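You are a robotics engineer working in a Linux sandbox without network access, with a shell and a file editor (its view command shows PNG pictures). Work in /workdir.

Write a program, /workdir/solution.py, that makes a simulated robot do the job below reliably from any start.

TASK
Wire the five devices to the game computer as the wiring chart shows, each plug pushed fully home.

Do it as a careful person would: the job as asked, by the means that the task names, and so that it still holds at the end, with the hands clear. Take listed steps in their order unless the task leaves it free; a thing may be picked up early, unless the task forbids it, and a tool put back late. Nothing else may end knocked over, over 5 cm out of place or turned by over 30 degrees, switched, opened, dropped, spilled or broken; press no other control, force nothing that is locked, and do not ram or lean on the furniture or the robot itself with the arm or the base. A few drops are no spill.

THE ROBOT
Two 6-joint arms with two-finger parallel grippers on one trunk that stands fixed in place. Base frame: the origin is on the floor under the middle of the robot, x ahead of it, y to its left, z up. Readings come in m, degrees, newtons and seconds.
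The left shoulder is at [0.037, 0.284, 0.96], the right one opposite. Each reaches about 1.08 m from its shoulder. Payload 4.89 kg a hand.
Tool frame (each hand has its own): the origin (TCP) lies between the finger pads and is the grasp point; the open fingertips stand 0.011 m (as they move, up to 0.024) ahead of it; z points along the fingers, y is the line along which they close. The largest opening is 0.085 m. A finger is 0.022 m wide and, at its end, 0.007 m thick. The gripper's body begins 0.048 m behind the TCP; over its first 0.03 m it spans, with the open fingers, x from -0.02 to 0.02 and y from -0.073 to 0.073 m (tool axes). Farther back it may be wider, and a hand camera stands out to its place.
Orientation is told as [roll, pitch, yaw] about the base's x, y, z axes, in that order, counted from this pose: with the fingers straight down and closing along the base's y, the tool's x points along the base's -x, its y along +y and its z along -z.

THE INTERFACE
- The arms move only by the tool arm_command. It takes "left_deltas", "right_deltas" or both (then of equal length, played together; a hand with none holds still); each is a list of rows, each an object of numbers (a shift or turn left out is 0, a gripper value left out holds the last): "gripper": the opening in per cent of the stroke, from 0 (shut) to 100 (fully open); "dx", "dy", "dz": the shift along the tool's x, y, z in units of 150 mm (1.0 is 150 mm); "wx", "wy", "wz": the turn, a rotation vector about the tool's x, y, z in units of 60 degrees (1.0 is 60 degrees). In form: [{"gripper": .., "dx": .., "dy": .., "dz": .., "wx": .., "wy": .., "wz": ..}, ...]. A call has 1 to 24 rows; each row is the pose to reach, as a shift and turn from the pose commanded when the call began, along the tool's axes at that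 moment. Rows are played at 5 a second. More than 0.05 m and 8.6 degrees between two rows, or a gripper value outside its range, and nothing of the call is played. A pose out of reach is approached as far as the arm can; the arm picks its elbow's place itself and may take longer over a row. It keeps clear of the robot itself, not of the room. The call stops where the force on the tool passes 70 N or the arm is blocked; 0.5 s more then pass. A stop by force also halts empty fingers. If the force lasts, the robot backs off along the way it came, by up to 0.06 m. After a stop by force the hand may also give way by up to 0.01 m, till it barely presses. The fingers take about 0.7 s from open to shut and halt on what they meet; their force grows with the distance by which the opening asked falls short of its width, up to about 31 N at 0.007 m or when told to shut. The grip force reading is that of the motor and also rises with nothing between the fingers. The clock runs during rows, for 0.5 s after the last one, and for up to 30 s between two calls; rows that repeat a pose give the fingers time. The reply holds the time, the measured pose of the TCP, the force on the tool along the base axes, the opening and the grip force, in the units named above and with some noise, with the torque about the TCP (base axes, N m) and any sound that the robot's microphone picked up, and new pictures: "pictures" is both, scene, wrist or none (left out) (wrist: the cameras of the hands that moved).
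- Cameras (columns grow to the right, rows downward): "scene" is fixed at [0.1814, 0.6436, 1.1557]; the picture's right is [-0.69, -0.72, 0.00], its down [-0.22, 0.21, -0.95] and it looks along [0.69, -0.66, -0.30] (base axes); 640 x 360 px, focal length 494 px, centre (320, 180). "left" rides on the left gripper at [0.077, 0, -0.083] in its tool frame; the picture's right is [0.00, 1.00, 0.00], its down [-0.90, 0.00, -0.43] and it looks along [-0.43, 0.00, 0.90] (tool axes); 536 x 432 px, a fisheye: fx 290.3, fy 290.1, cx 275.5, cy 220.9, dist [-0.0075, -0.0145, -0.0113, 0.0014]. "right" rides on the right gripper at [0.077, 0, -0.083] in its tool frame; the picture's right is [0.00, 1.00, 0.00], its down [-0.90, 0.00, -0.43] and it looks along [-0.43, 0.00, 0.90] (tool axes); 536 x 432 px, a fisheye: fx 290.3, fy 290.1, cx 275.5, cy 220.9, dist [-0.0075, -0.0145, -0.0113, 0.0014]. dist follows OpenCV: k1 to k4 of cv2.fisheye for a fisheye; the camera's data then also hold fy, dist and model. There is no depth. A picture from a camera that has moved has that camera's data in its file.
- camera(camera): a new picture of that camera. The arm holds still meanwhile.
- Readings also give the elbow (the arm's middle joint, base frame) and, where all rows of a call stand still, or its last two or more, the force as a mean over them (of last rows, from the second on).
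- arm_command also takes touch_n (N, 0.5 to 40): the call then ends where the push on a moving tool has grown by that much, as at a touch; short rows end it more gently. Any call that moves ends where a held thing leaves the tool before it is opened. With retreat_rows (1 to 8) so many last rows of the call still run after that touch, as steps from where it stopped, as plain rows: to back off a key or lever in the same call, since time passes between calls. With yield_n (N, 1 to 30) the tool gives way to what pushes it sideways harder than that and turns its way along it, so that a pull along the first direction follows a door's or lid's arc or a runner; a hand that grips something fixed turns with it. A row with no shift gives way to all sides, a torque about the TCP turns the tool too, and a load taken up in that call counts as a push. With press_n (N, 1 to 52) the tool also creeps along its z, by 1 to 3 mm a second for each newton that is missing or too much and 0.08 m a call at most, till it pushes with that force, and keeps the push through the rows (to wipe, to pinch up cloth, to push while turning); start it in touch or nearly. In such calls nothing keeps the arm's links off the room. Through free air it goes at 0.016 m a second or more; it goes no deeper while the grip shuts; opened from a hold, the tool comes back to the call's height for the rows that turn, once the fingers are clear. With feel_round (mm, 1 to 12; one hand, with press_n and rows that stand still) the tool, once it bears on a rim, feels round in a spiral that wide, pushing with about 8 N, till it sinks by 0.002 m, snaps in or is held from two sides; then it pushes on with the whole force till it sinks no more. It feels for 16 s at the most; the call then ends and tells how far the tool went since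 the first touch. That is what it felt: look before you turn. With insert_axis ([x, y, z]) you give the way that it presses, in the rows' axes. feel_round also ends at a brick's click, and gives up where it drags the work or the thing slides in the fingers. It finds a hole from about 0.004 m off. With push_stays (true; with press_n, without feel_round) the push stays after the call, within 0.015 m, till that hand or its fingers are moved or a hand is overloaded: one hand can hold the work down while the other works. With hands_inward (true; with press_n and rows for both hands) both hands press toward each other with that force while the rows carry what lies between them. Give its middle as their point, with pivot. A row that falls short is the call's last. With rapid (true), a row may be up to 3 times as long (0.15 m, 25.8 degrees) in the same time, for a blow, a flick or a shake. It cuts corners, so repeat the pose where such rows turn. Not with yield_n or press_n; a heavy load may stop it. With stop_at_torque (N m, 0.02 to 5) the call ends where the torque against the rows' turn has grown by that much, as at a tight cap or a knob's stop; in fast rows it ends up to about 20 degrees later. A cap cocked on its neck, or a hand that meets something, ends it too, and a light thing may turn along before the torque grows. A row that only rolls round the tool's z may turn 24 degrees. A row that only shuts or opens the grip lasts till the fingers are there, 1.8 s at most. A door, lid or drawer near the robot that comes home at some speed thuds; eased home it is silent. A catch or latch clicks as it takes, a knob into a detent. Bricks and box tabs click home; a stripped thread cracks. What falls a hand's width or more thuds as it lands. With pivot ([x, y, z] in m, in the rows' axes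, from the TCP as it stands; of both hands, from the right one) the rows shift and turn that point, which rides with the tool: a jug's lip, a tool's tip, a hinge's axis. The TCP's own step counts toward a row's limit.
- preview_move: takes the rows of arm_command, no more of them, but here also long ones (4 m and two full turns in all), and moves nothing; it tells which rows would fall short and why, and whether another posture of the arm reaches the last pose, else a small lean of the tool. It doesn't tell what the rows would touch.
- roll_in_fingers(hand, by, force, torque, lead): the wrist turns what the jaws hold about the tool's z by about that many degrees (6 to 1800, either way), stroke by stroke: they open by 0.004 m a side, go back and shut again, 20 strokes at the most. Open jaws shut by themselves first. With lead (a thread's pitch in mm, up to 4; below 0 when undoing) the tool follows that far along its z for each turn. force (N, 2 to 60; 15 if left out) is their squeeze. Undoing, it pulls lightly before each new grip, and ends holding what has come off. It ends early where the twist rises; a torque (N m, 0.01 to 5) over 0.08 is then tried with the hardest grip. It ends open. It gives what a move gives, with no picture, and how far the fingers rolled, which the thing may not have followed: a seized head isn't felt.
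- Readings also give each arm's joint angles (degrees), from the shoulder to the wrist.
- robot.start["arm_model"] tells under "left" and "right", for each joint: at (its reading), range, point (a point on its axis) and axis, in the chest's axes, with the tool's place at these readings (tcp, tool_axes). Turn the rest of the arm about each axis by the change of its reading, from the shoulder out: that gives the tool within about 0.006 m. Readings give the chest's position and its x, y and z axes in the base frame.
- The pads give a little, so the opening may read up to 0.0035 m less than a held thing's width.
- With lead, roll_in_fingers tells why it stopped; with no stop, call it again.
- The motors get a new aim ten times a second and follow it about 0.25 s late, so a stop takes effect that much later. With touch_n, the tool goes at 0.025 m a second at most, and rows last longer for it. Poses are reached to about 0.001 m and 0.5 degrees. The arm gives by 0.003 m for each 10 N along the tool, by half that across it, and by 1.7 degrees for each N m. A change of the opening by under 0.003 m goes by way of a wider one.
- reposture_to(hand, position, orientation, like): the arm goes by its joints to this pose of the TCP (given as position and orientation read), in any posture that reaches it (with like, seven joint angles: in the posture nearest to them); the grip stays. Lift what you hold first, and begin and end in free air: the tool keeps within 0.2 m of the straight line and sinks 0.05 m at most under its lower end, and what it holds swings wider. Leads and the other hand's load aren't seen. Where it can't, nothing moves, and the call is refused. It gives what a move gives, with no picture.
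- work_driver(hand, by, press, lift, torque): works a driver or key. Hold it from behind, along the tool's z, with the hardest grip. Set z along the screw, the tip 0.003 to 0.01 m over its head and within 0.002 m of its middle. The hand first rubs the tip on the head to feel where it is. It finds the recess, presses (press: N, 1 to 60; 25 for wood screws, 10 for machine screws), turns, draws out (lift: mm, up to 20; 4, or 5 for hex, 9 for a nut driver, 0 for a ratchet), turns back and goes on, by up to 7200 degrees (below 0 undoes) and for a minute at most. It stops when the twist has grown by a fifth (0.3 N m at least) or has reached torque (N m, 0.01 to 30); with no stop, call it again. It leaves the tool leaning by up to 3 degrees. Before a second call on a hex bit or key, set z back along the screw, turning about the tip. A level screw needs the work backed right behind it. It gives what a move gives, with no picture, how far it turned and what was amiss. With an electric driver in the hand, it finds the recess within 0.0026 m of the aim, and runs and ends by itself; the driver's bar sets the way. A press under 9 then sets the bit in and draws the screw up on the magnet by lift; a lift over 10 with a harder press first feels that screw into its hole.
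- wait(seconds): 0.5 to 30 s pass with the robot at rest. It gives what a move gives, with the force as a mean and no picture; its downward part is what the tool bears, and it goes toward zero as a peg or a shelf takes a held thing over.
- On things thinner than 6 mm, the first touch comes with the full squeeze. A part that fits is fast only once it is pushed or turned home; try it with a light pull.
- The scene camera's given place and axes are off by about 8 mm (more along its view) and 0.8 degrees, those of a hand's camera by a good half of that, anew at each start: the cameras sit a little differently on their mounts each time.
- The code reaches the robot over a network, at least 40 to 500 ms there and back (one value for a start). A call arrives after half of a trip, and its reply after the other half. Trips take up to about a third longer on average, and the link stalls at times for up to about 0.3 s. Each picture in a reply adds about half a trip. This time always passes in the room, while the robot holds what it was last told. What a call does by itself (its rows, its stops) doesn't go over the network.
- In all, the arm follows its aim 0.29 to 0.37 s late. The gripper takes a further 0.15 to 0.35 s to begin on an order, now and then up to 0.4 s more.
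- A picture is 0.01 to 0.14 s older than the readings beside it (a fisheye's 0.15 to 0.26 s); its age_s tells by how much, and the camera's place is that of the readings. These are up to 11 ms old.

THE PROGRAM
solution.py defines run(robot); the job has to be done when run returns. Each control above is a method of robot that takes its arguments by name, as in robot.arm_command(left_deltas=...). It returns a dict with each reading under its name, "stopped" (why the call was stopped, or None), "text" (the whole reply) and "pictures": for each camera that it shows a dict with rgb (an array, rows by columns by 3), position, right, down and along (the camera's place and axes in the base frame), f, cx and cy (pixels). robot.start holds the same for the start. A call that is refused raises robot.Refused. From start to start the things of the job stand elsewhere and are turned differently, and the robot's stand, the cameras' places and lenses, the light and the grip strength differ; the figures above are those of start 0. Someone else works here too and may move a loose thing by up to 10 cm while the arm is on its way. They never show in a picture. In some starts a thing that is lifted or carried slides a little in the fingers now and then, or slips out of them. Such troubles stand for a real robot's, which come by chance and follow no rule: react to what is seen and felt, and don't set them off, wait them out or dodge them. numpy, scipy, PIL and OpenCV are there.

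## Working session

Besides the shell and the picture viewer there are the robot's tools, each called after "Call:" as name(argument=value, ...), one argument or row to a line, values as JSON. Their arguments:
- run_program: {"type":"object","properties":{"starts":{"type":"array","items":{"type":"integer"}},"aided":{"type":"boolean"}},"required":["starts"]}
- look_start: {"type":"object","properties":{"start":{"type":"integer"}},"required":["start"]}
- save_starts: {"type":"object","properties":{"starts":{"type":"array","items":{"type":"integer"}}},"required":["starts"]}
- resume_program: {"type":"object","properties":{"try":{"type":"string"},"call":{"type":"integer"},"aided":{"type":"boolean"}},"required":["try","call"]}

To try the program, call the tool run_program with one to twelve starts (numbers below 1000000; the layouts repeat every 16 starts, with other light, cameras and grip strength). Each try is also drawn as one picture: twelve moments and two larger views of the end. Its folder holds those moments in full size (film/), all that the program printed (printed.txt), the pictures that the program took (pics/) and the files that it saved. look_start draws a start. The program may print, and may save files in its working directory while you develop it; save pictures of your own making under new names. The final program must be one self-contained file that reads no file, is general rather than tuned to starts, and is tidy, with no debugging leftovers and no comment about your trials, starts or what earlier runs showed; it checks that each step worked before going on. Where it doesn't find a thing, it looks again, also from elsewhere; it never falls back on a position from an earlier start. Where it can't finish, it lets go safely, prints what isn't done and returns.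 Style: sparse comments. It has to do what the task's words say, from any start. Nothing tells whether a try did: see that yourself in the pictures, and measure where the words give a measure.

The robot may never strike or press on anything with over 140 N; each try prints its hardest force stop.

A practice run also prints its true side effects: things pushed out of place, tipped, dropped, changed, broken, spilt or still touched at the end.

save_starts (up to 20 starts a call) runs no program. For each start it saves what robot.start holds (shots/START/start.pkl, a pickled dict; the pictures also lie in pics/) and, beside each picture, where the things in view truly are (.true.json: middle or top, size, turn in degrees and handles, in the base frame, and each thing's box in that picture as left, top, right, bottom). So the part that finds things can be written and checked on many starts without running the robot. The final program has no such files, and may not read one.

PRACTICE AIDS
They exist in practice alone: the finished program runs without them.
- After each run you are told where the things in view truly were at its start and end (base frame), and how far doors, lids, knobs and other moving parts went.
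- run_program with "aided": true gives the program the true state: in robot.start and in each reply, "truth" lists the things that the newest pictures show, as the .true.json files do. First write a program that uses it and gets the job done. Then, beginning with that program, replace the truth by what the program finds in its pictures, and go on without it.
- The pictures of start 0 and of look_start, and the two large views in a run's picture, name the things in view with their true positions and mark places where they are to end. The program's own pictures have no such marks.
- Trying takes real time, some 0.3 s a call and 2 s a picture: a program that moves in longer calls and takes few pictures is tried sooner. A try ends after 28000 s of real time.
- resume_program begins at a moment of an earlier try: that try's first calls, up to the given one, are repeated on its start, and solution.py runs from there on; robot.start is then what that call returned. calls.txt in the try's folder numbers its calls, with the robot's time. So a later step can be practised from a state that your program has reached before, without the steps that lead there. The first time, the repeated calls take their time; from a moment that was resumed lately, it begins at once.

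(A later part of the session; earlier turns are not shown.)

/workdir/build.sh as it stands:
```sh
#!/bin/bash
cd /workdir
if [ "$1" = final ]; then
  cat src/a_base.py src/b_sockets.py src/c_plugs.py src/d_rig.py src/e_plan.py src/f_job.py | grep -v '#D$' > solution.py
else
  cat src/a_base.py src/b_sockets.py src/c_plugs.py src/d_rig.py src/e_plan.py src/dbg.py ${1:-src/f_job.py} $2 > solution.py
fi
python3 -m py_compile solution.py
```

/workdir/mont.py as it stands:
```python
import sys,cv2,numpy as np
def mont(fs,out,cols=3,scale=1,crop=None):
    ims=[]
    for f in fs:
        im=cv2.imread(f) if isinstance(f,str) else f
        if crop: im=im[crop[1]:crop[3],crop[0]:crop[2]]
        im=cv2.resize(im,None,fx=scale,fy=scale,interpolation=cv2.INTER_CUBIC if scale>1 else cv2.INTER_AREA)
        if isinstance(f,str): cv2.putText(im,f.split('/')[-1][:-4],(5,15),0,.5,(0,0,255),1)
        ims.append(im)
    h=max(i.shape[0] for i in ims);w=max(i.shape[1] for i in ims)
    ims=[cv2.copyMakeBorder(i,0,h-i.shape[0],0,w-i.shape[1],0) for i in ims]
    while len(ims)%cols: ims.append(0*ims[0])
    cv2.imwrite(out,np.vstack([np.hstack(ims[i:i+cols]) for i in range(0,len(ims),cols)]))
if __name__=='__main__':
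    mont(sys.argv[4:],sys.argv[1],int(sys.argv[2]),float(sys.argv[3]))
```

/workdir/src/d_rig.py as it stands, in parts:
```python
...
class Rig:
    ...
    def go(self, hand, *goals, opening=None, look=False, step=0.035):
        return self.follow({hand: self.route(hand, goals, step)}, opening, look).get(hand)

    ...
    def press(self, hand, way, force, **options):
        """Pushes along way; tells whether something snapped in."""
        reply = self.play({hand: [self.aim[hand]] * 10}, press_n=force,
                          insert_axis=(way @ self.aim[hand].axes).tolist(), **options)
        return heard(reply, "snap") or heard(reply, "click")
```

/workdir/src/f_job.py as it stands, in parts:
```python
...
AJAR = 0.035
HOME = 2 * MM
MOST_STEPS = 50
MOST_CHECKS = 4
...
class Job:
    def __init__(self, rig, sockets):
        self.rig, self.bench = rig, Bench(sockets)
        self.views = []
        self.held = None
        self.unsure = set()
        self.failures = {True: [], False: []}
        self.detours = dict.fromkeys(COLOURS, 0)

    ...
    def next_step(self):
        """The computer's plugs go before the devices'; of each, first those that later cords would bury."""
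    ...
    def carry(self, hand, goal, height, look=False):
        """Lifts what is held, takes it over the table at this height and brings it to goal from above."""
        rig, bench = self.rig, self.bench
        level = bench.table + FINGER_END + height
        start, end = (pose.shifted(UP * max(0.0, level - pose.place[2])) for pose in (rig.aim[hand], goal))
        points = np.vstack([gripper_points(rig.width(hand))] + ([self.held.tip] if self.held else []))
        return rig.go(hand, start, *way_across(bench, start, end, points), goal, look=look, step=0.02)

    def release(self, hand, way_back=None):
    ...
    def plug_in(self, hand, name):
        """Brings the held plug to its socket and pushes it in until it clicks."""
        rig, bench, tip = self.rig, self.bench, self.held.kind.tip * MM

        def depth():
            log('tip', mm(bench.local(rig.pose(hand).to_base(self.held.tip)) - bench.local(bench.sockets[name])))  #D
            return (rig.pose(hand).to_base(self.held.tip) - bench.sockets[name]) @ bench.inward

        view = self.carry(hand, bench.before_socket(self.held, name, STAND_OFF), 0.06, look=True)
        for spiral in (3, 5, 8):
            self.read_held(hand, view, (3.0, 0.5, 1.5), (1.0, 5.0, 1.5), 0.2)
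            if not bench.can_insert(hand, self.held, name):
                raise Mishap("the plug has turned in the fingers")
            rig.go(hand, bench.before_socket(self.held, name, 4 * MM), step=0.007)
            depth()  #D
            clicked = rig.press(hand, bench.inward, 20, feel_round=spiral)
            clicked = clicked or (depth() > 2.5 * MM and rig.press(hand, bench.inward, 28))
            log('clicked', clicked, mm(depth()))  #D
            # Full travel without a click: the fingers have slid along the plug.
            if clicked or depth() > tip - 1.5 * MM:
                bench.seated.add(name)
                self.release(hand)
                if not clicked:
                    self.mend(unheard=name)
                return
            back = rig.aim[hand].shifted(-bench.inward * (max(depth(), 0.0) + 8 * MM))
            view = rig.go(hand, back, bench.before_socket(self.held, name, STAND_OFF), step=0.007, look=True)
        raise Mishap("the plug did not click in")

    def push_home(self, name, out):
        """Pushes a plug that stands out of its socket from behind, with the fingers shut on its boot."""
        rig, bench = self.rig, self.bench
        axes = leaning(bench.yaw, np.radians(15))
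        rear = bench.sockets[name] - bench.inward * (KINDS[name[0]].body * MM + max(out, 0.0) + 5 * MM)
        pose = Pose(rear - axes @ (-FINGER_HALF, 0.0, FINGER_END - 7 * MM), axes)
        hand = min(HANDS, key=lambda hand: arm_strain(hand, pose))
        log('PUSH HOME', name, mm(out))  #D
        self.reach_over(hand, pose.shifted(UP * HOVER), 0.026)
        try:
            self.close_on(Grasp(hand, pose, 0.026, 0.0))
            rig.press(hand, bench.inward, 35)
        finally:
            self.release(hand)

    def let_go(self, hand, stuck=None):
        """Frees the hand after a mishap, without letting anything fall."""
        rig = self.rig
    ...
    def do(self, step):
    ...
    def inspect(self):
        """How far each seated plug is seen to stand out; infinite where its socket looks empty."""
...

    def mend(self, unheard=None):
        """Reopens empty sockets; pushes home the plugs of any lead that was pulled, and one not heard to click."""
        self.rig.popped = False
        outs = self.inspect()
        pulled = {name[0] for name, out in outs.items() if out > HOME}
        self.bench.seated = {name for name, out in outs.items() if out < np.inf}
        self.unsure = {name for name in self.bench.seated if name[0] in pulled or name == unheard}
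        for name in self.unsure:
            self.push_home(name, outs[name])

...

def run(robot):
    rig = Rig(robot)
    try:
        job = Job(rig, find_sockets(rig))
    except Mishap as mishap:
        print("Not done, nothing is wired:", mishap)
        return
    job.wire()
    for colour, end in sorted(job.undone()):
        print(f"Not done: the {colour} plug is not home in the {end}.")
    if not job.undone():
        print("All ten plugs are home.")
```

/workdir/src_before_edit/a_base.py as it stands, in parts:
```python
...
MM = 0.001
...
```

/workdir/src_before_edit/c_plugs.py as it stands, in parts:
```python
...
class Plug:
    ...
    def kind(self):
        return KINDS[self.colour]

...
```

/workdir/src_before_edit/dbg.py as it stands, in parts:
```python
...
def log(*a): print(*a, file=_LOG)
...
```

```bash
cd /workdir; grep -E "^(STEP|hover|held|tip|clicked|MISHAP|put down)" runs/013_start55/out.txt | cut -c1-150
```

```text
STEP green None left cord
hover [41.3, 73.6, 5.9] -98.7 pitch -0.0 0.91  grasp 2.9 [54.7, 210.9, 26.7] [0.0, -28.0, -55.2] 20.0 False
put down 0.9 [134.6, 290.9, 27.4] [0.0, -28.0, -55.2]
STEP blue ('blue', 'computer') right 
hover [121.9, -60.7, 7.7] 96.6 pitch -0.2 1.00  grasp 0.0 [120.8, -70.3, 26.2] [0.0, -13.0, 96.6] 29.1 True
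held [-5.1, 0.4, 20.4] moved [-0.3, 0.4, -0.1] [-0.3, -0.5, -0.4] fringe -0.71 score 1.00
held [-4.4, -0.3, 19.6] moved [-0.8, -0.7, 0.6] [0.0, 1.4, 0.2] fringe -0.68 score 0.94
tip [3.9, 0.2, -0.1]
tip [-13.1, -0.6, -0.0]
clicked True 13.1
STEP purple ('purple', 'computer') right 
hover [69.1, -24.2, 6.4] 70.1 pitch 0.2 1.00  grasp 0.0 [72.4, -33.3, 26.2] [-0.0, -13.0, 70.1] 33.9 True
held [-4.8, 0.2, 21.3] moved [0.2, 0.2, 0.2] [0.2, -1.3, 0.1] fringe -0.36 score 1.00
held [-5.0, -0.1, 21.6] moved [0.2, -0.3, -0.3] [-0.3, 0.3, -0.1] fringe -0.36 score 0.96
tip [4.2, -0.1, -0.0]
tip [-9.7, -0.0, -0.2]
clicked True 9.7
STEP yellow ('yellow', 'computer') right 
hover [131.4, 58.8, 6.4] -93.6 pitch -0.0 0.90  grasp 0.0 [130.8, 68.5, 26.2] [0.0, -13.0, -93.6] 25.9 True
held [-5.4, 0.1, 22.7] moved [0.9, 0.1, 0.0] [0.0, -0.0, 0.0] fringe -1.14 score 0.59
held [-3.8, -0.5, 21.8] moved [-1.8, -0.6, 0.5] [0.0, -2.8, 0.3] fringe -1.15 score 0.59
tip [4.0, 0.7, 0.3]
tip [-10.7, -0.6, -1.4]
clicked True 10.7
STEP red ('red', 'computer') right 
hover [198.9, -39.0, 5.8] -90.7 pitch -0.5 0.96  grasp 0.0 [198.8, -29.3, 26.2] [0.0, -13.0, -90.7] 29.9 True
held [-4.1, 0.5, 21.9] moved [-0.8, 0.5, -0.1] [-0.0, -0.2, 0.5] fringe 0.40 score 0.64
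held [-4.1, -0.2, 21.9] moved [0.0, -0.7, 0.0] [0.3, 0.5, -0.8] fringe 0.34 score 0.78
tip [4.4, -0.3, 0.8]
tip [-9.4, -0.4, -0.4]
clicked True 9.4
STEP green ('green', 'computer') left 
hover [82.6, 142.3, 5.3] -85.7 pitch -0.0 1.00  grasp 0.2 [83.4, 151.9, 26.2] [0.0, -13.0, -85.7] 24.9 True
held [-6.1, 0.5, 23.2] moved [1.3, 0.5, 0.1] [0.0, -0.0, -0.3] fringe 0.08 score 0.95
held [-5.7, 0.8, 23.5] moved [-0.3, 0.3, -0.3] [-0.0, -4.6, 0.4] fringe -0.03 score 0.89
tip [3.9, -0.4, 0.3]
tip [-11.3, 0.9, -0.7]
tip [-12.7, 0.9, -2.3]
clicked False 12.7
tip [-12.7, 0.9, -2.3]
STEP blue ('blue', 'device') right 
hover [90.3, -376.5, 7.7] -74.6 pitch -0.8 0.99  grasp 0.0 [92.9, -367.2, 26.2] [0.0, -13.0, -74.6] 29.1 True
held [-4.9, 0.3, 20.5] moved [-0.1, 0.3, -0.1] [-0.0, -0.1, 0.2] fringe -0.85 score 0.86
held [-4.1, -0.2, 19.7] moved [-1.0, -0.5, 0.6] [0.0, 1.1, -0.4] fringe -0.79 score 0.97
tip [4.5, 0.4, -0.8]
tip [-13.2, -0.4, -0.2]
clicked True 13.2
STEP yellow ('yellow', 'device') left 
hover [124.9, 320.8, 6.1] 92.5 pitch 0.0 1.00  grasp 0.0 [124.5, 311.1, 26.2] [0.0, -13.0, 92.5] 25.9 True
held [-5.1, -0.2, 21.6] moved [0.1, -0.2, 0.1] [0.0, -0.4, -0.2] fringe 0.59 score 0.72
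held [-4.2, 0.6, 21.1] moved [-1.0, 0.8, 0.3] [0.0, -1.4, 0.6] fringe 0.61 score 0.53
tip [3.4, -0.5, 0.5]
tip [-11.3, 0.2, -1.2]
clicked True 11.3
STEP purple ('purple', 'device') right 
hover [167.5, -353.1, 6.2] -97.4 pitch 0.1 1.00  grasp 0.0 [166.3, -343.5, 26.2] [0.0, -13.0, -97.4] 34.0 True
held [-5.0, 0.4, 21.2] moved [0.8, 0.4, -0.0] [-0.2, -0.0, 0.6] fringe -0.13 score 0.79
held [-4.6, -0.0, 21.1] moved [-0.4, -0.4, -0.0] [-0.0, -4.2, -0.3] fringe -0.18 score 0.92
tip [4.2, 0.4, 0.1]
tip [-9.3, 0.2, 0.6]
clicked True 9.3
STEP red ('red', 'device') left 
hover [193.5, 332.3, 6.1] 94.0 pitch 0.7 1.00  grasp 0.0 [192.8, 322.6, 26.2] [-0.0, -13.0, 94.0] 30.0 True
held [-3.3, 0.1, 21.5] moved [-0.4, 0.1, -0.1] [-0.0, 0.8, 0.0] fringe 0.44 score 0.79
held [-3.2, 0.4, 21.8] moved [-0.1, 0.4, -0.3] [-0.1, 0.0, 0.4] fringe 0.41 score 0.76
tip [4.4, 0.5, -0.0]
tip [-9.5, -0.5, -0.5]
clicked True 9.5
STEP green ('green', 'device') left 
hover [54.5, 345.6, 6.7] 91.8 pitch 1.1 1.00  grasp 2.6 [61.4, 328.6, 26.5] [0.0, -32.0, 67.8] 37.6 True
held [-6.9, 0.2, 27.7] moved [1.5, 0.2, 0.2] [-0.0, 0.4, 0.2] fringe 0.32 score 0.40
held [-7.8, 0.1, 27.6] moved [0.7, -0.1, 0.5] [-0.0, -0.1, 0.1] fringe 0.33 score 0.13
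tip [3.1, 0.3, -0.1]
tip [-2.7, 2.1, 2.9]
tip [-3.0, 0.4, 2.4]
clicked False 3.0
tip [-3.0, 0.4, 2.4]
tip [-3.0, 0.4, 2.4]
held [-8.9, 0.3, 27.8] moved [1.8, 0.1, 0.9] [0.0, -0.6, 0.3] fringe 0.30 score 0.30
tip [4.8, -0.0, -1.1]
tip [-25.7, -2.3, -1.6]
tip [-25.6, -2.3, -2.1]
clicked False 25.6
tip [-25.6, -2.3, -2.1]
STEP green ('green', 'device') left 
hover [32.2, 358.3, 6.4] 39.2 pitch -0.7 0.89  grasp 1.6 [43.9, 348.6, 26.7] [0.0, -25.0, 39.2] 24.9 True
held [-6.5, 0.5, 26.4] moved [0.8, 0.5, 0.1] [-0.0, -0.1, -0.1] fringe 0.40 score 0.52
held [-6.4, 0.9, 26.1] moved [-0.3, 0.4, 0.2] [-0.0, -0.1, 0.5] fringe 0.40 score 0.27
tip [4.7, -0.1, -0.1]
tip [-10.2, -0.7, 2.2]
tip [-10.5, -0.7, 1.3]
clicked False 10.5
tip [-10.5, -0.7, 1.3]
tip [-10.5, -0.7, 1.3]
held [-7.1, 0.7, 26.3] moved [0.5, 0.2, 0.3] [-0.0, -0.1, -0.0] fringe 0.39 score 0.23
tip [-3.1, 0.7, -0.4]
tip [-10.4, -0.7, 1.9]
tip [-10.6, -0.7, 1.2]
clicked False 10.6
tip [-10.6, -0.7, 1.2]
tip [-10.6, -0.7, 1.2]
held [-7.1, 0.7, 26.2] moved [0.5, 0.3, 0.4] [-0.0, -1.1, 0.4] fringe 0.40 score 0.23
tip [-2.4, -0.1, -0.4]
tip [-10.3, -0.5, 1.1]
tip [-11.3, -0.7, 0.3]
clicked False 11.3
tip [-11.3, -0.7, 0.3]
tip [-11.3, -0.7, 0.3]
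MISHAP the plug did not click in
put down 0.0 [73.8, 345.3, 27.9] [-0.0, -25.8, 0.1]
STEP green ('green', 'device') left 
hover [51.2, 350.2, 6.6] 24.6 pitch -0.8 0.93  grasp 0.0 [60.0, 346.1, 26.2] [-0.0, -13.0, 24.6] 24.9 True
held [-4.0, 0.2, 20.9] moved [-0.0, 0.2, 0.0] [0.0, 0.2, -0.0] fringe -0.03 score 0.67
held [-3.6, 0.6, 20.5] moved [-0.5, 0.4, 0.3] [-0.0, 1.7, -0.7] fringe 0.01 score 0.62
tip [3.6, -0.0, 0.7]
tip [-9.3, -0.7, 3.1]
tip [-9.6, -0.5, 2.9]
clicked False 9.6
tip [-9.6, -0.5, 2.9]
tip [-9.6, -0.5, 2.9]
held [-4.4, 0.6, 20.7] moved [0.9, -0.0, 0.0] [-0.0, 1.2, -0.1] fringe -0.01 score 0.55
tip [4.2, -0.2, 0.0]
tip [-10.2, -0.7, 2.4]
tip [-10.2, -1.0, 2.2]
clicked False 10.2
tip [-10.2, -1.0, 2.2]
tip [-10.2, -1.0, 2.2]
held [-6.2, 0.6, 20.9] moved [1.8, 0.1, 0.3] [0.0, 5.1, 0.7] fringe -0.02 score 0.60
tip [-2.7, -0.4, -0.5]
tip [-13.0, -0.3, 0.9]
tip [-15.8, -0.5, 0.5]
clicked False 15.8
tip [-15.8, -0.5, 0.5]
```

View /workdir/runs/013_start47/film.png

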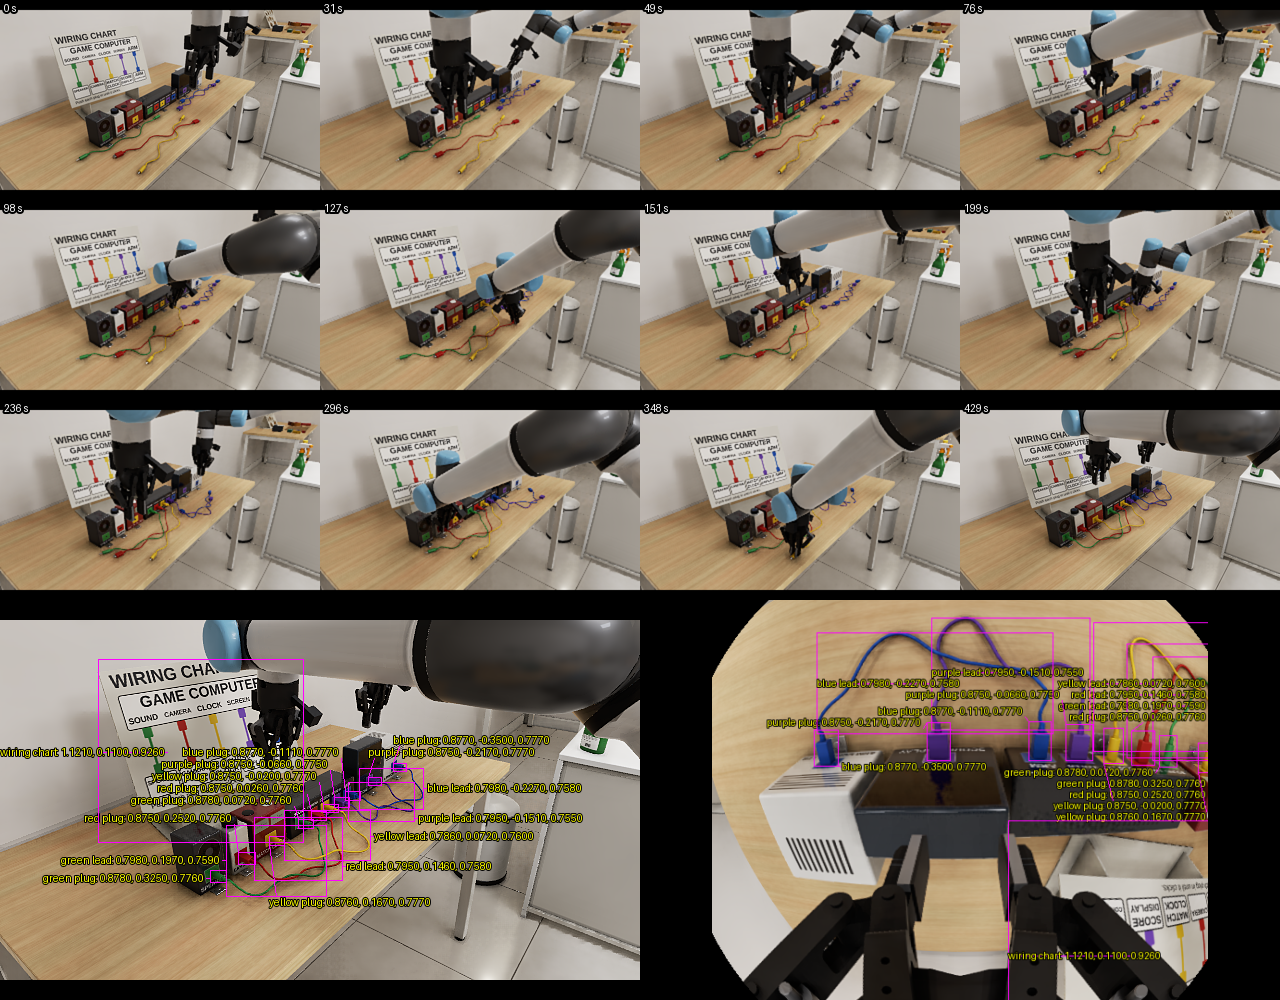

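```bash
cd /workdir; awk '/^STEP green \(/{p=1} /^STEP (blue|red|yellow|purple)/{p=0} p' runs/013_start55/out.txt | grep -vE "^(loose|  option)" | grep -E "press_n|touch_n|^(STEP|held|tip|clicked|PUSH|inspect|corded)" | sed "s/'insert_axis': \[[^]]*\],\?//; s/the commanded pose is now the measured one//; s/stopped in row//" | cut -c1-260; ls runs/013_start55 | tr '\n' ' '
```

```text
STEP green ('green', 'computer') left 
   call 188.3 left 3 err [-0.4, 0.2, 0.6] [0.0, -0.1, 0.1] F [-0.3, -0.1, 0.1] w 24.6 {'touch_n': 14}  
held [-6.1, 0.5, 23.2] moved [1.3, 0.5, 0.1] [0.0, -0.0, -0.3] fringe 0.08 score 0.95
corded 0.71
held [-5.7, 0.8, 23.5] moved [-0.3, 0.3, -0.3] [-0.0, -4.6, 0.4] fringe -0.03 score 0.89
tip [3.9, -0.4, 0.3]
   call 203.3 left 10 err [17.6, 0.1, 2.6] [1.3, 5.3, 0.5] F [-2.6, 0.9, 0.6] w 12.7 {'press_n': 20,  'feel_round': 3}  10 (left hand): it sank and bears again, or is held from two sides;  ['the left tool went since the first touch: [0.0062, -0.0007, 0.0024]']
tip [-11.3, 0.9, -0.7]
   call 206.0 left 10 err [2.1, -0.2, -0.8] [0.3, 1.5, 0.1] F [-26.1, 3.6, 2.8] w 12.1 {'press_n': 28, }  
tip [-12.7, 0.9, -2.3]
clicked False 12.7
tip [-12.7, 0.9, -2.3]
inspect {'bc': -1.5, 'yc': 5.0, 'gc': 5.0, 'pc': 0.0, 'rc': -0.5}
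inspect {'bc': -1.5, 'yc': 2.0, 'gc': 3.5, 'pc': -0.5, 'rc': -0.5}
PUSH HOME ('green', 'computer') 3.5
   call 225.2 left 3 err [1.0, 0.7, 0.3] [-0.1, 0.0, 0.0] F [0.7, 0.0, -0.3] w 26.1 {'touch_n': 14}  
   call 229.4 left 10 err [6.3, -1.1, -0.0] [0.1, 1.5, -0.0] F [-35.4, 4.1, 4.3] w 7.1 {'press_n': 35, }  ['heard: snap']
STEP green ('green', 'device') left 
   call 369.8 left 2 err [0.2, -0.9, 0.2] [-0.0, -0.1, 0.0] F [-0.3, 0.1, -0.3] w 38.1 {'touch_n': 14}  
held [-6.9, 0.2, 27.7] moved [1.5, 0.2, 0.2] [-0.0, 0.4, 0.2] fringe 0.32 score 0.40
corded 0.00
held [-7.8, 0.1, 27.6] moved [0.7, -0.1, 0.5] [-0.0, -0.1, 0.1] fringe 0.33 score 0.13
tip [3.1, 0.3, -0.1]
   call 395.2 left 10 err [6.6, 1.5, 3.1] [1.0, 0.2, 0.2] F [-9.2, 2.6, 0.6] w 11.9 {'press_n': 20,  'feel_round': 3}  ['the left tool went since the first touch: [0.0021, 0.0012, 0.0027]']
tip [-2.7, 2.1, 2.9]
   call 397.9 left 10 err [0.7, -1.8, 0.5] [0.7, 1.2, -0.2] F [-27.9, 1.2, 2.9] w 12.3 {'press_n': 28, }  
tip [-3.0, 0.4, 2.4]
clicked False 3.0
tip [-3.0, 0.4, 2.4]
tip [-3.0, 0.4, 2.4]
held [-8.9, 0.3, 27.8] moved [1.8, 0.1, 0.9] [0.0, -0.6, 0.3] fringe 0.30 score 0.30
tip [4.8, -0.0, -1.1]
   call 419.6 left 10 err [33.6, -2.5, 5.9] [0.0, 8.9, 0.2] F [-1.5, 0.2, 0.4] w 11.7 {'press_n': 20,  'feel_round': 5}  10 (left hand): it sank and bears again, or is held from two sides;  ['the left tool went since the first touch: [0.0269, -0.002, 0.0063]']
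tip [-25.7, -2.3, -1.6]
   call 422.3 left 10 err [0.5, 0.0, 0.4] [0.0, 1.2, -0.0] F [-29.1, 1.2, 5.3] w 11.7 {'press_n': 28, }  
tip [-25.6, -2.3, -2.1]
clicked False 25.6
tip [-25.6, -2.3, -2.1]
inspect {'pd': -1.0, 'rd': 0.5, 'bc': -1.0, 'yc': 0.5, 'gc': 0.0, 'yd': 0.0, 'bd': -2.0, 'pc': 0.0, 'gd': inf, 'rc': 0.0}
inspect {'pd': -1.0, 'rd': 0.0, 'bc': -1.5, 'yc': 0.5, 'gc': 0.0, 'yd': -0.5, 'bd': -2.0, 'pc': -0.5, 'gd': inf, 'rc': -1.0}
PUSH HOME ('green', 'computer') 0.0
   call 441.9 left 2 err [2.2, 0.6, -0.2] [-0.0, -0.4, 0.0] F [-0.1, 0.4, -0.1] w 25.9 {'touch_n': 14}  
   call 446.1 left 10 err [1.7, -0.9, -0.7] [0.2, 1.1, 0.1] F [-34.7, 3.1, 3.9] w 6.5 {'press_n': 35, }  
STEP green ('green', 'device') left 
   call 462.6 left 3 err [-0.3, -1.3, 1.0] [-0.1, -0.1, -0.2] F [0.2, 0.3, -0.5] w 24.8 {'touch_n': 14}  
held [-6.5, 0.5, 26.4] moved [0.8, 0.5, 0.1] [-0.0, -0.1, -0.1] fringe 0.40 score 0.52
corded 0.47
held [-6.4, 0.9, 26.1] moved [-0.3, 0.4, 0.2] [-0.0, -0.1, 0.5] fringe 0.40 score 0.27
tip [4.7, -0.1, -0.1]
   call 476.6 left 10 err [15.7, -1.1, 5.0] [0.6, 3.6, 0.1] F [-2.0, -0.1, 0.3] w 11.8 {'press_n': 20,  'feel_round': 3}  10 (left hand): it sank and bears again, or is held from two sides;  ['the left tool went since the first touch: [0.008, -0.0008, 0.0046]'
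tip [-10.2, -0.7, 2.2]
   call 479.3 left 10 err [0.8, 0.0, 0.1] [0.1, 1.2, 0.0] F [-29.8, 2.1, 5.5] w 11.8 {'press_n': 28, }  
tip [-10.5, -0.7, 1.3]
clicked False 10.5
tip [-10.5, -0.7, 1.3]
tip [-10.5, -0.7, 1.3]
held [-7.1, 0.7, 26.3] moved [0.5, 0.2, 0.3] [-0.0, -0.1, -0.0] fringe 0.39 score 0.23
tip [-3.1, 0.7, -0.4]
   call 489.9 left 10 err [13.3, -0.9, 2.9] [0.1, 1.1, 0.0] F [-2.6, -0.6, -0.8] w 11.8 {'press_n': 20,  'feel_round': 5}  10 (left hand): it sank and bears again, or is held from two sides;  ['the left tool went since the first touch: [0.0075, -0.0013, 0.0036
tip [-10.4, -0.7, 1.9]
   call 492.7 left 10 err [0.7, -0.2, 0.2] [0.2, 1.2, 0.1] F [-28.5, 3.3, 5.2] w 11.8 {'press_n': 28, }  
tip [-10.6, -0.7, 1.2]
clicked False 10.6
tip [-10.6, -0.7, 1.2]
tip [-10.6, -0.7, 1.2]
held [-7.1, 0.7, 26.2] moved [0.5, 0.3, 0.4] [-0.0, -1.1, 0.4] fringe 0.40 score 0.23
tip [-2.4, -0.1, -0.4]
   call 501.5 left 10 err [13.3, -0.4, 1.7] [-0.4, 0.7, 0.0] F [-2.1, 0.3, 1.8] w 11.8 {'press_n': 20,  'feel_round': 8}  10 (left hand): it sank and bears again, or is held from two sides;  ['the left tool went since the first touch: [0.0063, -0.0003, 0.0017]
tip [-10.3, -0.5, 1.1]
   call 504.2 left 10 err [1.4, -0.2, 0.2] [0.1, 1.2, 0.0] F [-28.3, 0.7, 3.9] w 11.8 {'press_n': 28, }  
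tip [-11.3, -0.7, 0.3]
clicked False 11.3
tip [-11.3, -0.7, 0.3]
tip [-11.3, -0.7, 0.3]
   call 509.8 left 2 err [5.6, 0.4, -0.9] [-0.1, -0.6, -0.0] F [-1.9, 0.3, 1.9] w 11.8 {'touch_n': 14}  
STEP green ('green', 'device') left 
   call 527.5 left 3 err [1.3, -0.3, -0.1] [0.1, -0.1, -0.1] F [0.1, 0.3, 0.1] w 25.1 {'touch_n': 14}  
held [-4.0, 0.2, 20.9] moved [-0.0, 0.2, 0.0] [0.0, 0.2, -0.0] fringe -0.03 score 0.67
corded 0.28
held [-3.6, 0.6, 20.5] moved [-0.5, 0.4, 0.3] [-0.0, 1.7, -0.7] fringe 0.01 score 0.62
tip [3.6, -0.0, 0.7]
   call 539.0 left 10 err [13.9, -1.1, 4.2] [0.2, 2.0, 0.5] F [-2.2, 0.1, 0.0] w 12.6 {'press_n': 20,  'feel_round': 3}  10 (left hand): it sank and bears again, or is held from two sides;  ['the left tool went since the first touch: [0.0075, -0.0017, 0.0031]'
tip [-9.3, -0.7, 3.1]
   call 541.7 left 10 err [0.7, 0.0, 0.6] [0.2, 1.2, 0.1] F [-30.2, 0.7, 6.1] w 12.6 {'press_n': 28, }  
tip [-9.6, -0.5, 2.9]
clicked False 9.6
tip [-9.6, -0.5, 2.9]
tip [-9.6, -0.5, 2.9]
held [-4.4, 0.6, 20.7] moved [0.9, -0.0, 0.0] [-0.0, 1.2, -0.1] fringe -0.01 score 0.55
tip [4.2, -0.2, 0.0]
   call 553.0 left 10 err [15.2, -0.6, 4.3] [-0.1, 2.9, -0.1] F [-4.7, -0.4, 2.2] w 12.6 {'press_n': 20,  'feel_round': 5}  10 (left hand): it sank and bears again, or is held from two sides;  ['the left tool went since the first touch: [0.0078, -0.0004, 0.004
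tip [-10.2, -0.7, 2.4]
   call 555.7 left 10 err [0.4, -0.4, 0.5] [0.2, 1.1, 0.0] F [-26.0, 1.6, 6.8] w 12.6 {'press_n': 28, }  
tip [-10.2, -1.0, 2.2]
clicked False 10.2
tip [-10.2, -1.0, 2.2]
tip [-10.2, -1.0, 2.2]
held [-6.2, 0.6, 20.9] moved [1.8, 0.1, 0.3] [0.0, 5.1, 0.7] fringe -0.02 score 0.60
tip [-2.7, -0.4, -0.5]
   call 564.4 left 10 err [15.8, -0.3, 1.2] [-0.2, 0.3, 0.2] F [-1.6, 0.0, -0.4] w 12.6 {'press_n': 20,  'feel_round': 8}  10 (left hand): it sank and bears again, or is held from two sides;  ['the left tool went since the first touch: [0.0075, 0.0001, 0.0015]
tip [-13.0, -0.3, 0.9]
   call 567.1 left 10 err [3.0, -0.2, 0.2] [0.1, 0.8, 0.0] F [-24.3, 1.5, 2.4] w 12.6 {'press_n': 28, }  
tip [-15.8, -0.5, 0.5]
clicked False 15.8
tip [-15.8, -0.5, 0.5]
inspect {'pd': -1.0, 'rd': 0.5, 'bc': -1.0, 'yc': 2.0, 'gc': 0.0, 'yd': -1.0, 'bd': -2.0, 'pc': 0.0, 'gd': 1.5, 'rc': -0.5}
PUSH HOME ('green', 'device') 1.5
   call 584.5 left 2 err [-0.7, -0.0, -0.5] [0.1, -0.1, -0.2] F [0.0, 0.0, 0.0] w 26.0 {'touch_n': 14}  
   call 588.7 left 10 err [3.5, -0.8, -1.4] [0.2, 1.4, -0.0] F [-32.7, 0.4, 2.0] w 6.8 {'press_n': 35, }  ['heard: snap']
inspect {'pd': -1.0, 'rd': 0.5, 'bc': -1.5, 'yc': 2.0, 'gc': 0.0, 'yd': 0.5, 'bd': -2.0, 'pc': 0.0, 'gd': 0.0, 'rc': -0.5}
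calls.txt d001_hover.png d002_held.png d003_held.png d004_hover.png d005_held.png d006_held.png d007_hover.png d008_held.png d009_held.png d010_hover.png d011_held.png d012_held.png d013_hover.png d014_held.png d015_held.png d016_hover.png d017_held.png d018_held.png d019_hover.png d020_held.png d021_held.png d022_hover.png d023_held.png d024_held.png d025_hover.png d026_held.png d027_held.png d028_hover.png d029_held.png d030_held.png d031_held.png d032_hover.png d033_held.png d034_held.png d035_held.png d036_held.png d037_hover.png d038_held.png d039_held.png d040_held.png d041_held.png film film.png out.txt pics printed.txt solution.py 
```

```bash
cd /workdir; python3 - <<'EOF'
import glob,re
for f in sorted(glob.glob('runs/0[01][389]_*/out.txt')):
    if '003' in f: continue
    cur=None
    for l in open(f):
        if l.startswith('STEP'): cur=l.split()[1], l.split()[3].strip("')"), l.split()[4] if len(l.split())>4 else ''
        if l.startswith('hover'): lean=re.findall(r'\[([^\]]*)\]',l)[-1].split(',')[1]
        if l.startswith('held'): held=re.findall(r'\[([^\]]*)\]',l)[0]; sc=l.split()[-1]
        if cur and cur[0] in('green',) and 'feel_round' in l:
            m=re.search(r'err \[([^\]]*)\] \[([^\]]*)\] F \[([^\]]*)\] w ([\d.]+)',l); t=re.search(r'first touch: \[([^\]]*)',l)
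            print(f[5:16],cur[1][:3],lean,'held',held,sc,'| err',m[1],'|',m[2],'| w',m[4],'|',[round(float(x)*1000,1) for x in t[1].split(',')] if t else None,'snap' in l)
EOF
cd runs/013_start55; python3 ../../mont.py ../../v/b.png 4 0.6 d016_hover.png d017_held.png d018_held.png d031_held.png d028_hover.png d029_held.png d030_held.png d033_held.png d034_held.png d038_held.png d039_held.png d041_held.png
```

```text
008_start17 com  -13.0 held -5.0, -0.1, 22.3 0.82 | err 23.7, -0.1, 0.8 | 0.2, 7.0, 0.0 | w 12.2 | [12.9, 0.0, 0.1] True
008_start18 com  -13.0 held -5.3, 0.1, 22.7 0.94 | err 16.3, -0.3, 2.3 | 0.1, 2.4, 0.1 | w 12.6 | [5.2, -0.3, 1.0] False
008_start18 dev  -13.0 held -4.2, 0.3, 21.6 0.88 | err 20.5, 0.0, 2.0 | -0.0, 5.3, 1.1 | w 12.3 | [7.7, -0.4, 1.3] True
008_start19 com  -13.0 held -4.9, 0.1, 23.0 0.71 | err 25.8, 0.6, 0.2 | -0.8, 9.2, -0.1 | w 11.9 | [12.5, 0.2, -0.1] True
008_start19 dev  -19.0 held -6.0, -0.3, 23.6 0.67 | err 21.5, -0.0, 0.4 | 0.3, 4.0, 0.2 | w 11.8 | [14.8, 0.3, 0.4] True
008_start21 com  -13.0 held -3.7, -0.3, 22.0 1.00 | err 15.3, 0.9, 2.4 | 0.4, 2.9, -1.6 | w 12.2 | [2.5, 0.7, 1.4] False
008_start21 dev  -13.0 held -6.1, -0.1, 22.2 0.89 | err 14.8, -0.1, 2.6 | 0.7, 2.2, 0.1 | w 12.1 | [9.6, 0.5, 3.4] False
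008_start22 com  -13.0 held -5.8, -0.5, 23.3 0.97 | err 24.0, 0.4, 0.3 | -0.9, 7.1, -0.6 | w 12.5 | [16.4, 0.4, 0.6] True
008_start22 dev  -13.0 held -5.0, -0.1, 22.4 0.59 | err 24.1, -0.1, 1.1 | 0.9, 6.9, -0.2 | w 12.2 | [13.6, 0.0, -0.1] True
008_start24 com  -13.0 held -4.2, 0.6, 21.6 0.74 | err 15.0, -0.6, 2.0 | 0.4, 2.0, 0.5 | w 12.5 | [9.1, -0.3, 2.2] False
008_start24 dev  -13.0 held -5.4, 0.7, 22.9 0.66 | err 22.7, -0.1, 0.3 | 0.5, 4.9, -0.1 | w 12.2 | [11.6, -0.1, 0.1] True
009_start25 com  -13.0 held -5.8, 0.1, 22.4 0.87 | err 14.9, 0.3, 1.2 | 0.2, 2.2, -0.6 | w 12.2 | [5.1, 0.2, 0.7] False
009_start25 dev  -19.0 held -5.6, -0.1, 23.5 0.67 | err 20.6, -0.6, 1.1 | -0.0, 3.1, -0.4 | w 12.0 | [7.7, 0.0, 0.5] True
009_start29 com  -13.0 held -3.5, 0.1, 23.3 0.91 | err 13.3, 0.7, 1.5 | 0.3, 0.6, -0.3 | w 12.0 | [7.1, 1.2, 1.9] False
009_start29 dev  -13.0 held -7.7, 0.1, 22.9 0.99 | err 21.8, -0.1, 1.0 | 0.3, 4.0, -0.2 | w 12.5 | [14.2, 0.3, 0.9] True
009_start30 com  -13.0 held -4.4, 0.1, 22.5 0.99 | err 14.9, 0.5, 1.0 | -0.2, 0.4, -0.2 | w 11.8 | [5.4, 0.3, 0.7] False
009_start30 dev  -13.0 held -5.5, -0.1, 22.6 0.93 | err 21.9, 0.2, 0.5 | 0.1, 3.3, 0.2 | w 12.2 | [10.7, 0.0, -0.4] True
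013_start33 com  -13.0 held -5.6, 0.1, 22.7 0.96 | err 23.1, -0.3, 0.5 | 0.4, 4.5, 0.2 | w 12.8 | [14.5, -0.4, 0.6] True
013_start33 dev  -13.0 held -5.0, -0.2, 22.6 0.92 | err 23.2, -0.4, 1.1 | -0.2, 6.7, -0.1 | w 12.6 | [9.8, 0.0, 0.5] True
013_start42 com  -25.0 held -3.6, 0.5, 27.5 0.82 | err 28.5, 1.0, -1.3 | -0.8, 5.5, -0.0 | w 12.0 | [15.7, 1.1, -0.7] True
013_start42 dev  -25.0 held -7.0, 0.8, 25.3 0.56 | err 21.2, 0.3, 0.4 | 0.5, 3.9, 0.6 | w 12.5 | [10.8, 0.5, 0.1] True
013_start43 com  -13.0 held -4.3, 0.3, 22.7 0.82 | err 23.5, -0.1, 0.6 | 1.3, 5.2, 0.2 | w 12.5 | [11.7, -0.1, -0.1] True
013_start43 dev  -13.0 held -5.1, -0.0, 22.5 0.84 | err 16.4, -0.4, 2.4 | 0.7, 2.2, 0.8 | w 11.9 | [9.7, 0.3, 3.4] False
013_start44 com  -19.0 held -4.3, 0.2, 23.7 0.92 | err 17.9, 0.3, 1.0 | 1.0, 3.3, 0.3 | w 11.9 | [6.2, -0.4, 0.6] False
013_start44 dev  -13.0 held -6.6, -0.2, 23.1 0.77 | err 21.6, 1.7, -0.1 | -3.5, 3.4, 0.0 | w 12.1 | [7.5, 1.4, -0.1] True
013_start47 com  -13.0 held -5.0, -0.2, 22.0 0.84 | err 16.6, -0.3, 2.5 | 0.6, 2.7, 0.4 | w 12.3 | [9.0, 0.0, 2.6] False
013_start47 dev  -25.0 held -8.4, -0.8, 27.0 0.65 | err 23.8, -0.7, -0.5 | -0.2, 4.5, -0.3 | w 12.2 | [11.1, -0.8, 0.1] True
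013_start48 com  -13.0 held -2.3, 0.2, 21.8 0.99 | err 23.5, -0.1, 1.2 | 1.3, 8.0, 0.2 | w 12.1 | [14.0, -0.3, 0.4] True
013_start48 dev  -13.0 held -5.1, -0.2, 22.0 0.81 | err 23.5, 0.4, 1.5 | 0.3, 6.7, 0.1 | w 12.1 | [17.4, 0.7, 2.0] True
013_start52 com  -13.0 held -7.0, -0.6, 24.6 0.78 | err 22.4, -1.4, 0.9 | 2.7, 4.4, 0.0 | w 11.7 | [8.1, -1.3, 1.1] True
013_start52 dev  -13.0 held -5.6, 0.1, 22.2 0.60 | err 20.1, -0.5, 0.9 | 0.1, 2.5, 0.1 | w 12.3 | [8.7, -0.1, 1.1] True
013_start55 com  -13.0 held -5.7, 0.8, 23.5 0.89 | err 17.6, 0.1, 2.6 | 1.3, 5.3, 0.5 | w 12.7 | [6.2, -0.7, 2.4] False
013_start55 dev  -32.0 held -7.8, 0.1, 27.6 0.13 | err 6.6, 1.5, 3.1 | 1.0, 0.2, 0.2 | w 11.9 | [2.1, 1.2, 2.7] False
013_start55 dev  -32.0 held -8.9, 0.3, 27.8 0.30 | err 33.6, -2.5, 5.9 | 0.0, 8.9, 0.2 | w 11.7 | [26.9, -2.0, 6.3] False
013_start55 dev  -25.0 held -6.4, 0.9, 26.1 0.27 | err 15.7, -1.1, 5.0 | 0.6, 3.6, 0.1 | w 11.8 | [8.0, -0.8, 4.6] False
013_start55 dev  -25.0 held -7.1, 0.7, 26.3 0.23 | err 13.3, -0.9, 2.9 | 0.1, 1.1, 0.0 | w 11.8 | [7.5, -1.3, 3.6] False
013_start55 dev  -25.0 held -7.1, 0.7, 26.2 0.23 | err 13.3, -0.4, 1.7 | -0.4, 0.7, 0.0 | w 11.8 | [6.3, -0.3, 1.7] False
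013_start55 dev  -13.0 held -3.6, 0.6, 20.5 0.62 | err 13.9, -1.1, 4.2 | 0.2, 2.0, 0.5 | w 12.6 | [7.5, -1.7, 3.1] False
013_start55 dev  -13.0 held -4.4, 0.6, 20.7 0.55 | err 15.2, -0.6, 4.3 | -0.1, 2.9, -0.1 | w 12.6 | [7.8, -0.4, 4.2] False
013_start55 dev  -13.0 held -6.2, 0.6, 20.9 0.60 | err 15.8, -0.3, 1.2 | -0.2, 0.3, 0.2 | w 12.6 | [7.5, 0.1, 1.5] False
```

View /workdir/v/b.png

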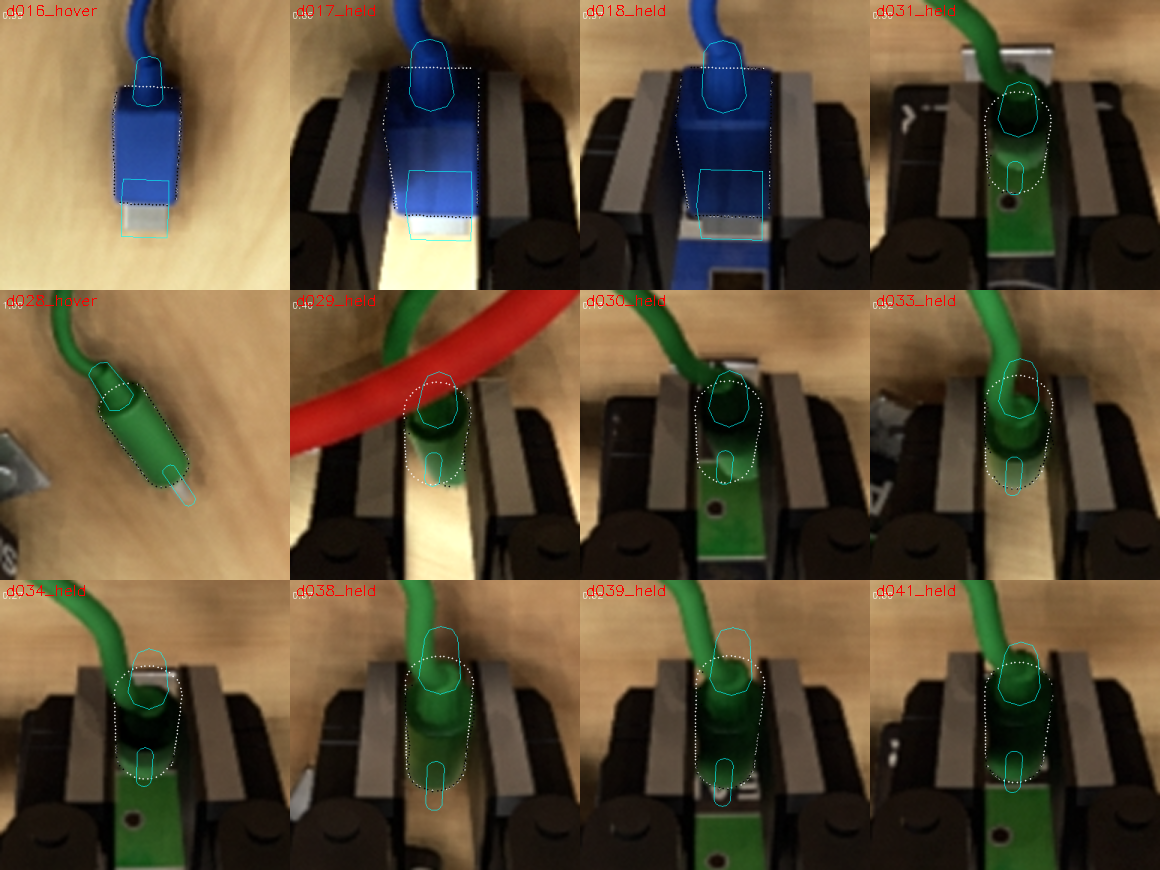

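```bash
cd /workdir; python3 - <<'EOF'
p='src/f_job.py'; s=open(p).read()
def sub(a,b):
    global s
    assert s.count(a)==1,(s.count(a),a)
    s=s.replace(a,b)
sub('''HOME = 2 * MM
''','''CAUGHT = 7 * MM
HOME = 2 * MM
''')
sub('''        self.unsure = set()
''','''        self.unlatched, self.unsure = set(), set()
''')
sub('''        rig, bench, tip = self.rig, self.bench, self.held.kind.tip * MM
''','''        rig, bench = self.rig, self.bench
''')
sub('''            # Full travel without a click: the fingers have slid along the plug.
            if clicked or depth() > tip - 1.5 * MM:
                bench.seated.add(name)
                self.release(hand)
                if not clicked:
                    self.mend(unheard=name)
                return
''','''            if clicked:
                bench.seated.add(name)
                return self.release(hand)
            # A plug that binds part-way in straightens once it is let go.
            if depth() > CAUGHT:
                bench.seated.add(name)
                self.unlatched.add(name)
                self.release(hand)
                return self.mend()
''')
sub('''            rig.press(hand, bench.inward, 35)
        finally:
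            self.release(hand)
''','''            rig.press(hand, bench.inward, 35)
            self.unlatched.discard(name)
        except Mishap as mishap:
            print(f"{name[0]} plug in the {name[1]}: {mishap}")
        self.release(hand)
''')
a=s.index('    def mend(self'); b=s.index('def run(robot)')
s=s[:a]+'''    def mend(self):
        """Reopens empty sockets, and pushes home each plug that stands out or may not be latched."""
        rig, bench = self.rig, self.bench
        if rig.popped:
            self.unlatched, rig.popped = set(bench.seated), False
        outs = self.inspect()
        bench.seated = {name for name, out in outs.items() if out < np.inf}
        self.unlatched &= bench.seated
        self.unsure = self.unlatched | {name for name in bench.seated if outs[name] > HOME}
        for name in sorted(self.unsure, key=bench.left.get):
            self.push_home(name, outs[name])

    def undone(self):
        return (set(self.bench.sockets) - self.bench.seated) | self.unlatched | self.unsure

    def wire(self):
        """Works till every plug is seen to be home, or nothing more can be done."""
        checks = 0
        for _ in range(MOST_STEPS):
            try:
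                if self.rig.popped:
                    self.mend()
                if len(self.bench.seated) < len(self.bench.sockets) and (step := self.next_step()):
                    self.do(step)
                    continue
                checks += 1
                self.mend()
                if not self.undone() or checks >= MOST_CHECKS:
                    return
            except Mishap as mishap:
                print(mishap)
                log('MISHAP outer', mishap)  #D


'''+s[b:]
open(p,'w').write(s)
EOF
./build.sh && echo built; awk '/^STEP red \(.red., .computer/{p=1} /^STEP (blue|green|yellow|purple)/{p=0} p' runs/013_start52/out.txt | grep -vE "^(loose|  option)" | cut -c1-200 | head -50; grep -n "^ *1[34][0-9]\b" runs/013_start55/calls.txt | cut -c1-110 | head -30
```

```text
built
STEP red ('red', 'computer') left 
   call 138.1 left 13 err [0.0, -1.2, 0.1] [0.2, 0.0, 0.4] F [-0.6, 0.1, -0.2] w 34.7 {}  
   call 138.1 right 13 err [-0.6, 0.4, 0.7] [0.0, -0.3, 0.1] F [0.4, 0.2, 0.7] w 35.7 {}  
   call 140.1 left 6 err [-0.4, 0.0, 0.3] [0.1, 0.0, -0.1] F [0.5, -0.1, -0.3] w 34.7 {}  
hover [92.4, 63.6, 5.7] -90.1 pitch -0.8 0.97  grasp 0.5 [92.3, 73.3, 26.2] [-0.0, -13.0, -90.1] 29.9 True
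   call 142.5 left 5 err [0.3, -0.5, 0.1] [0.0, 0.3, -0.0] F [1.3, -0.2, -0.7] w 29.9 {}  
   call 144.1 left 3 err [0.1, 0.4, 0.2] [0.0, 0.2, 0.0] F [-0.1, 0.1, 0.3] w 29.9 {'touch_n': 14}  
   call 145.5 left 1 err [0.3, 0.2, 0.4] [0.0, 0.2, 0.0] F [0.3, 0.2, 0.2] w 17.0 {}  
held [-4.7, -0.4, 22.0] moved [-0.6, -0.4, 0.2] [-0.1, -0.4, 0.1] fringe 2.35 score 0.48
corded 0.68
   call 150.9 left 21 err [-0.7, -0.5, 0.5] [-0.1, 0.1, -0.3] F [1.0, 0.5, -0.3] w 17.2 {}  
held [-4.4, -0.6, 21.9] moved [-0.3, -0.2, 0.1] [0.2, 0.6, 0.6] fringe 2.37 score 0.70
   call 152.7 left 4 err [-0.4, -0.0, -0.3] [0.0, -0.0, 0.4] F [-0.3, -0.6, 0.2] w 17.2 {}  
tip [4.4, 0.2, -0.3]
   call 157.2 left 10 err [14.5, -0.7, 1.9] [-0.1, 3.9, 0.2] F [-2.7, -0.3, 0.9] w 17.2 {'press_n': 20, 'insert_axis': [-0.9702634791585089, 0.011284566951675611, 0.24178800540957227], 'feel_round': 3
tip [-9.0, -0.6, -0.3]
clicked True 9.0
   call 158.6 left 1 err [0.0, 0.2, -0.3] [-0.0, -0.1, -0.4] F [-0.3, -0.1, 0.4] w 27.5 {}  
   call 161.0 left 8 err [-0.4, 0.3, -0.7] [-0.0, -0.1, -0.3] F [0.1, 0.3, -0.4] w 27.5 {}  
   call 164.6 left 13 err [0.6, -0.9, -0.4] [-0.0, -0.2, -0.1] F [0.4, 0.4, 0.4] w 34.6 {}  
   call 164.6 right 13 err [-1.4, 0.8, 1.4] [-0.1, -0.0, -0.0] F [-0.7, -0.5, -0.6] w 35.7 {}  
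130:130 342.4 s arm_command
131:131 342.5 s camera
132:132 347.8 s arm_command
133:133 349.5 s arm_command
134:134 354.1 s arm_command
135:135 355.4 s arm_command
136:136 357.7 s arm_command
137:137 361.2 s arm_command
138:138 364.6 s arm_command
139:139 366.5 s arm_command
140:140 368.2 s arm_command
141:141 369.8 s arm_command
142:142 371.3 s arm_command
143:143 371.4 s camera
144:144 375.9 s arm_command
145:145 377.5 s arm_command
146:146 395.2 s arm_command
147:147 397.9 s arm_command
148:148 400.4 s arm_command
149:149 401.9 s arm_command
```

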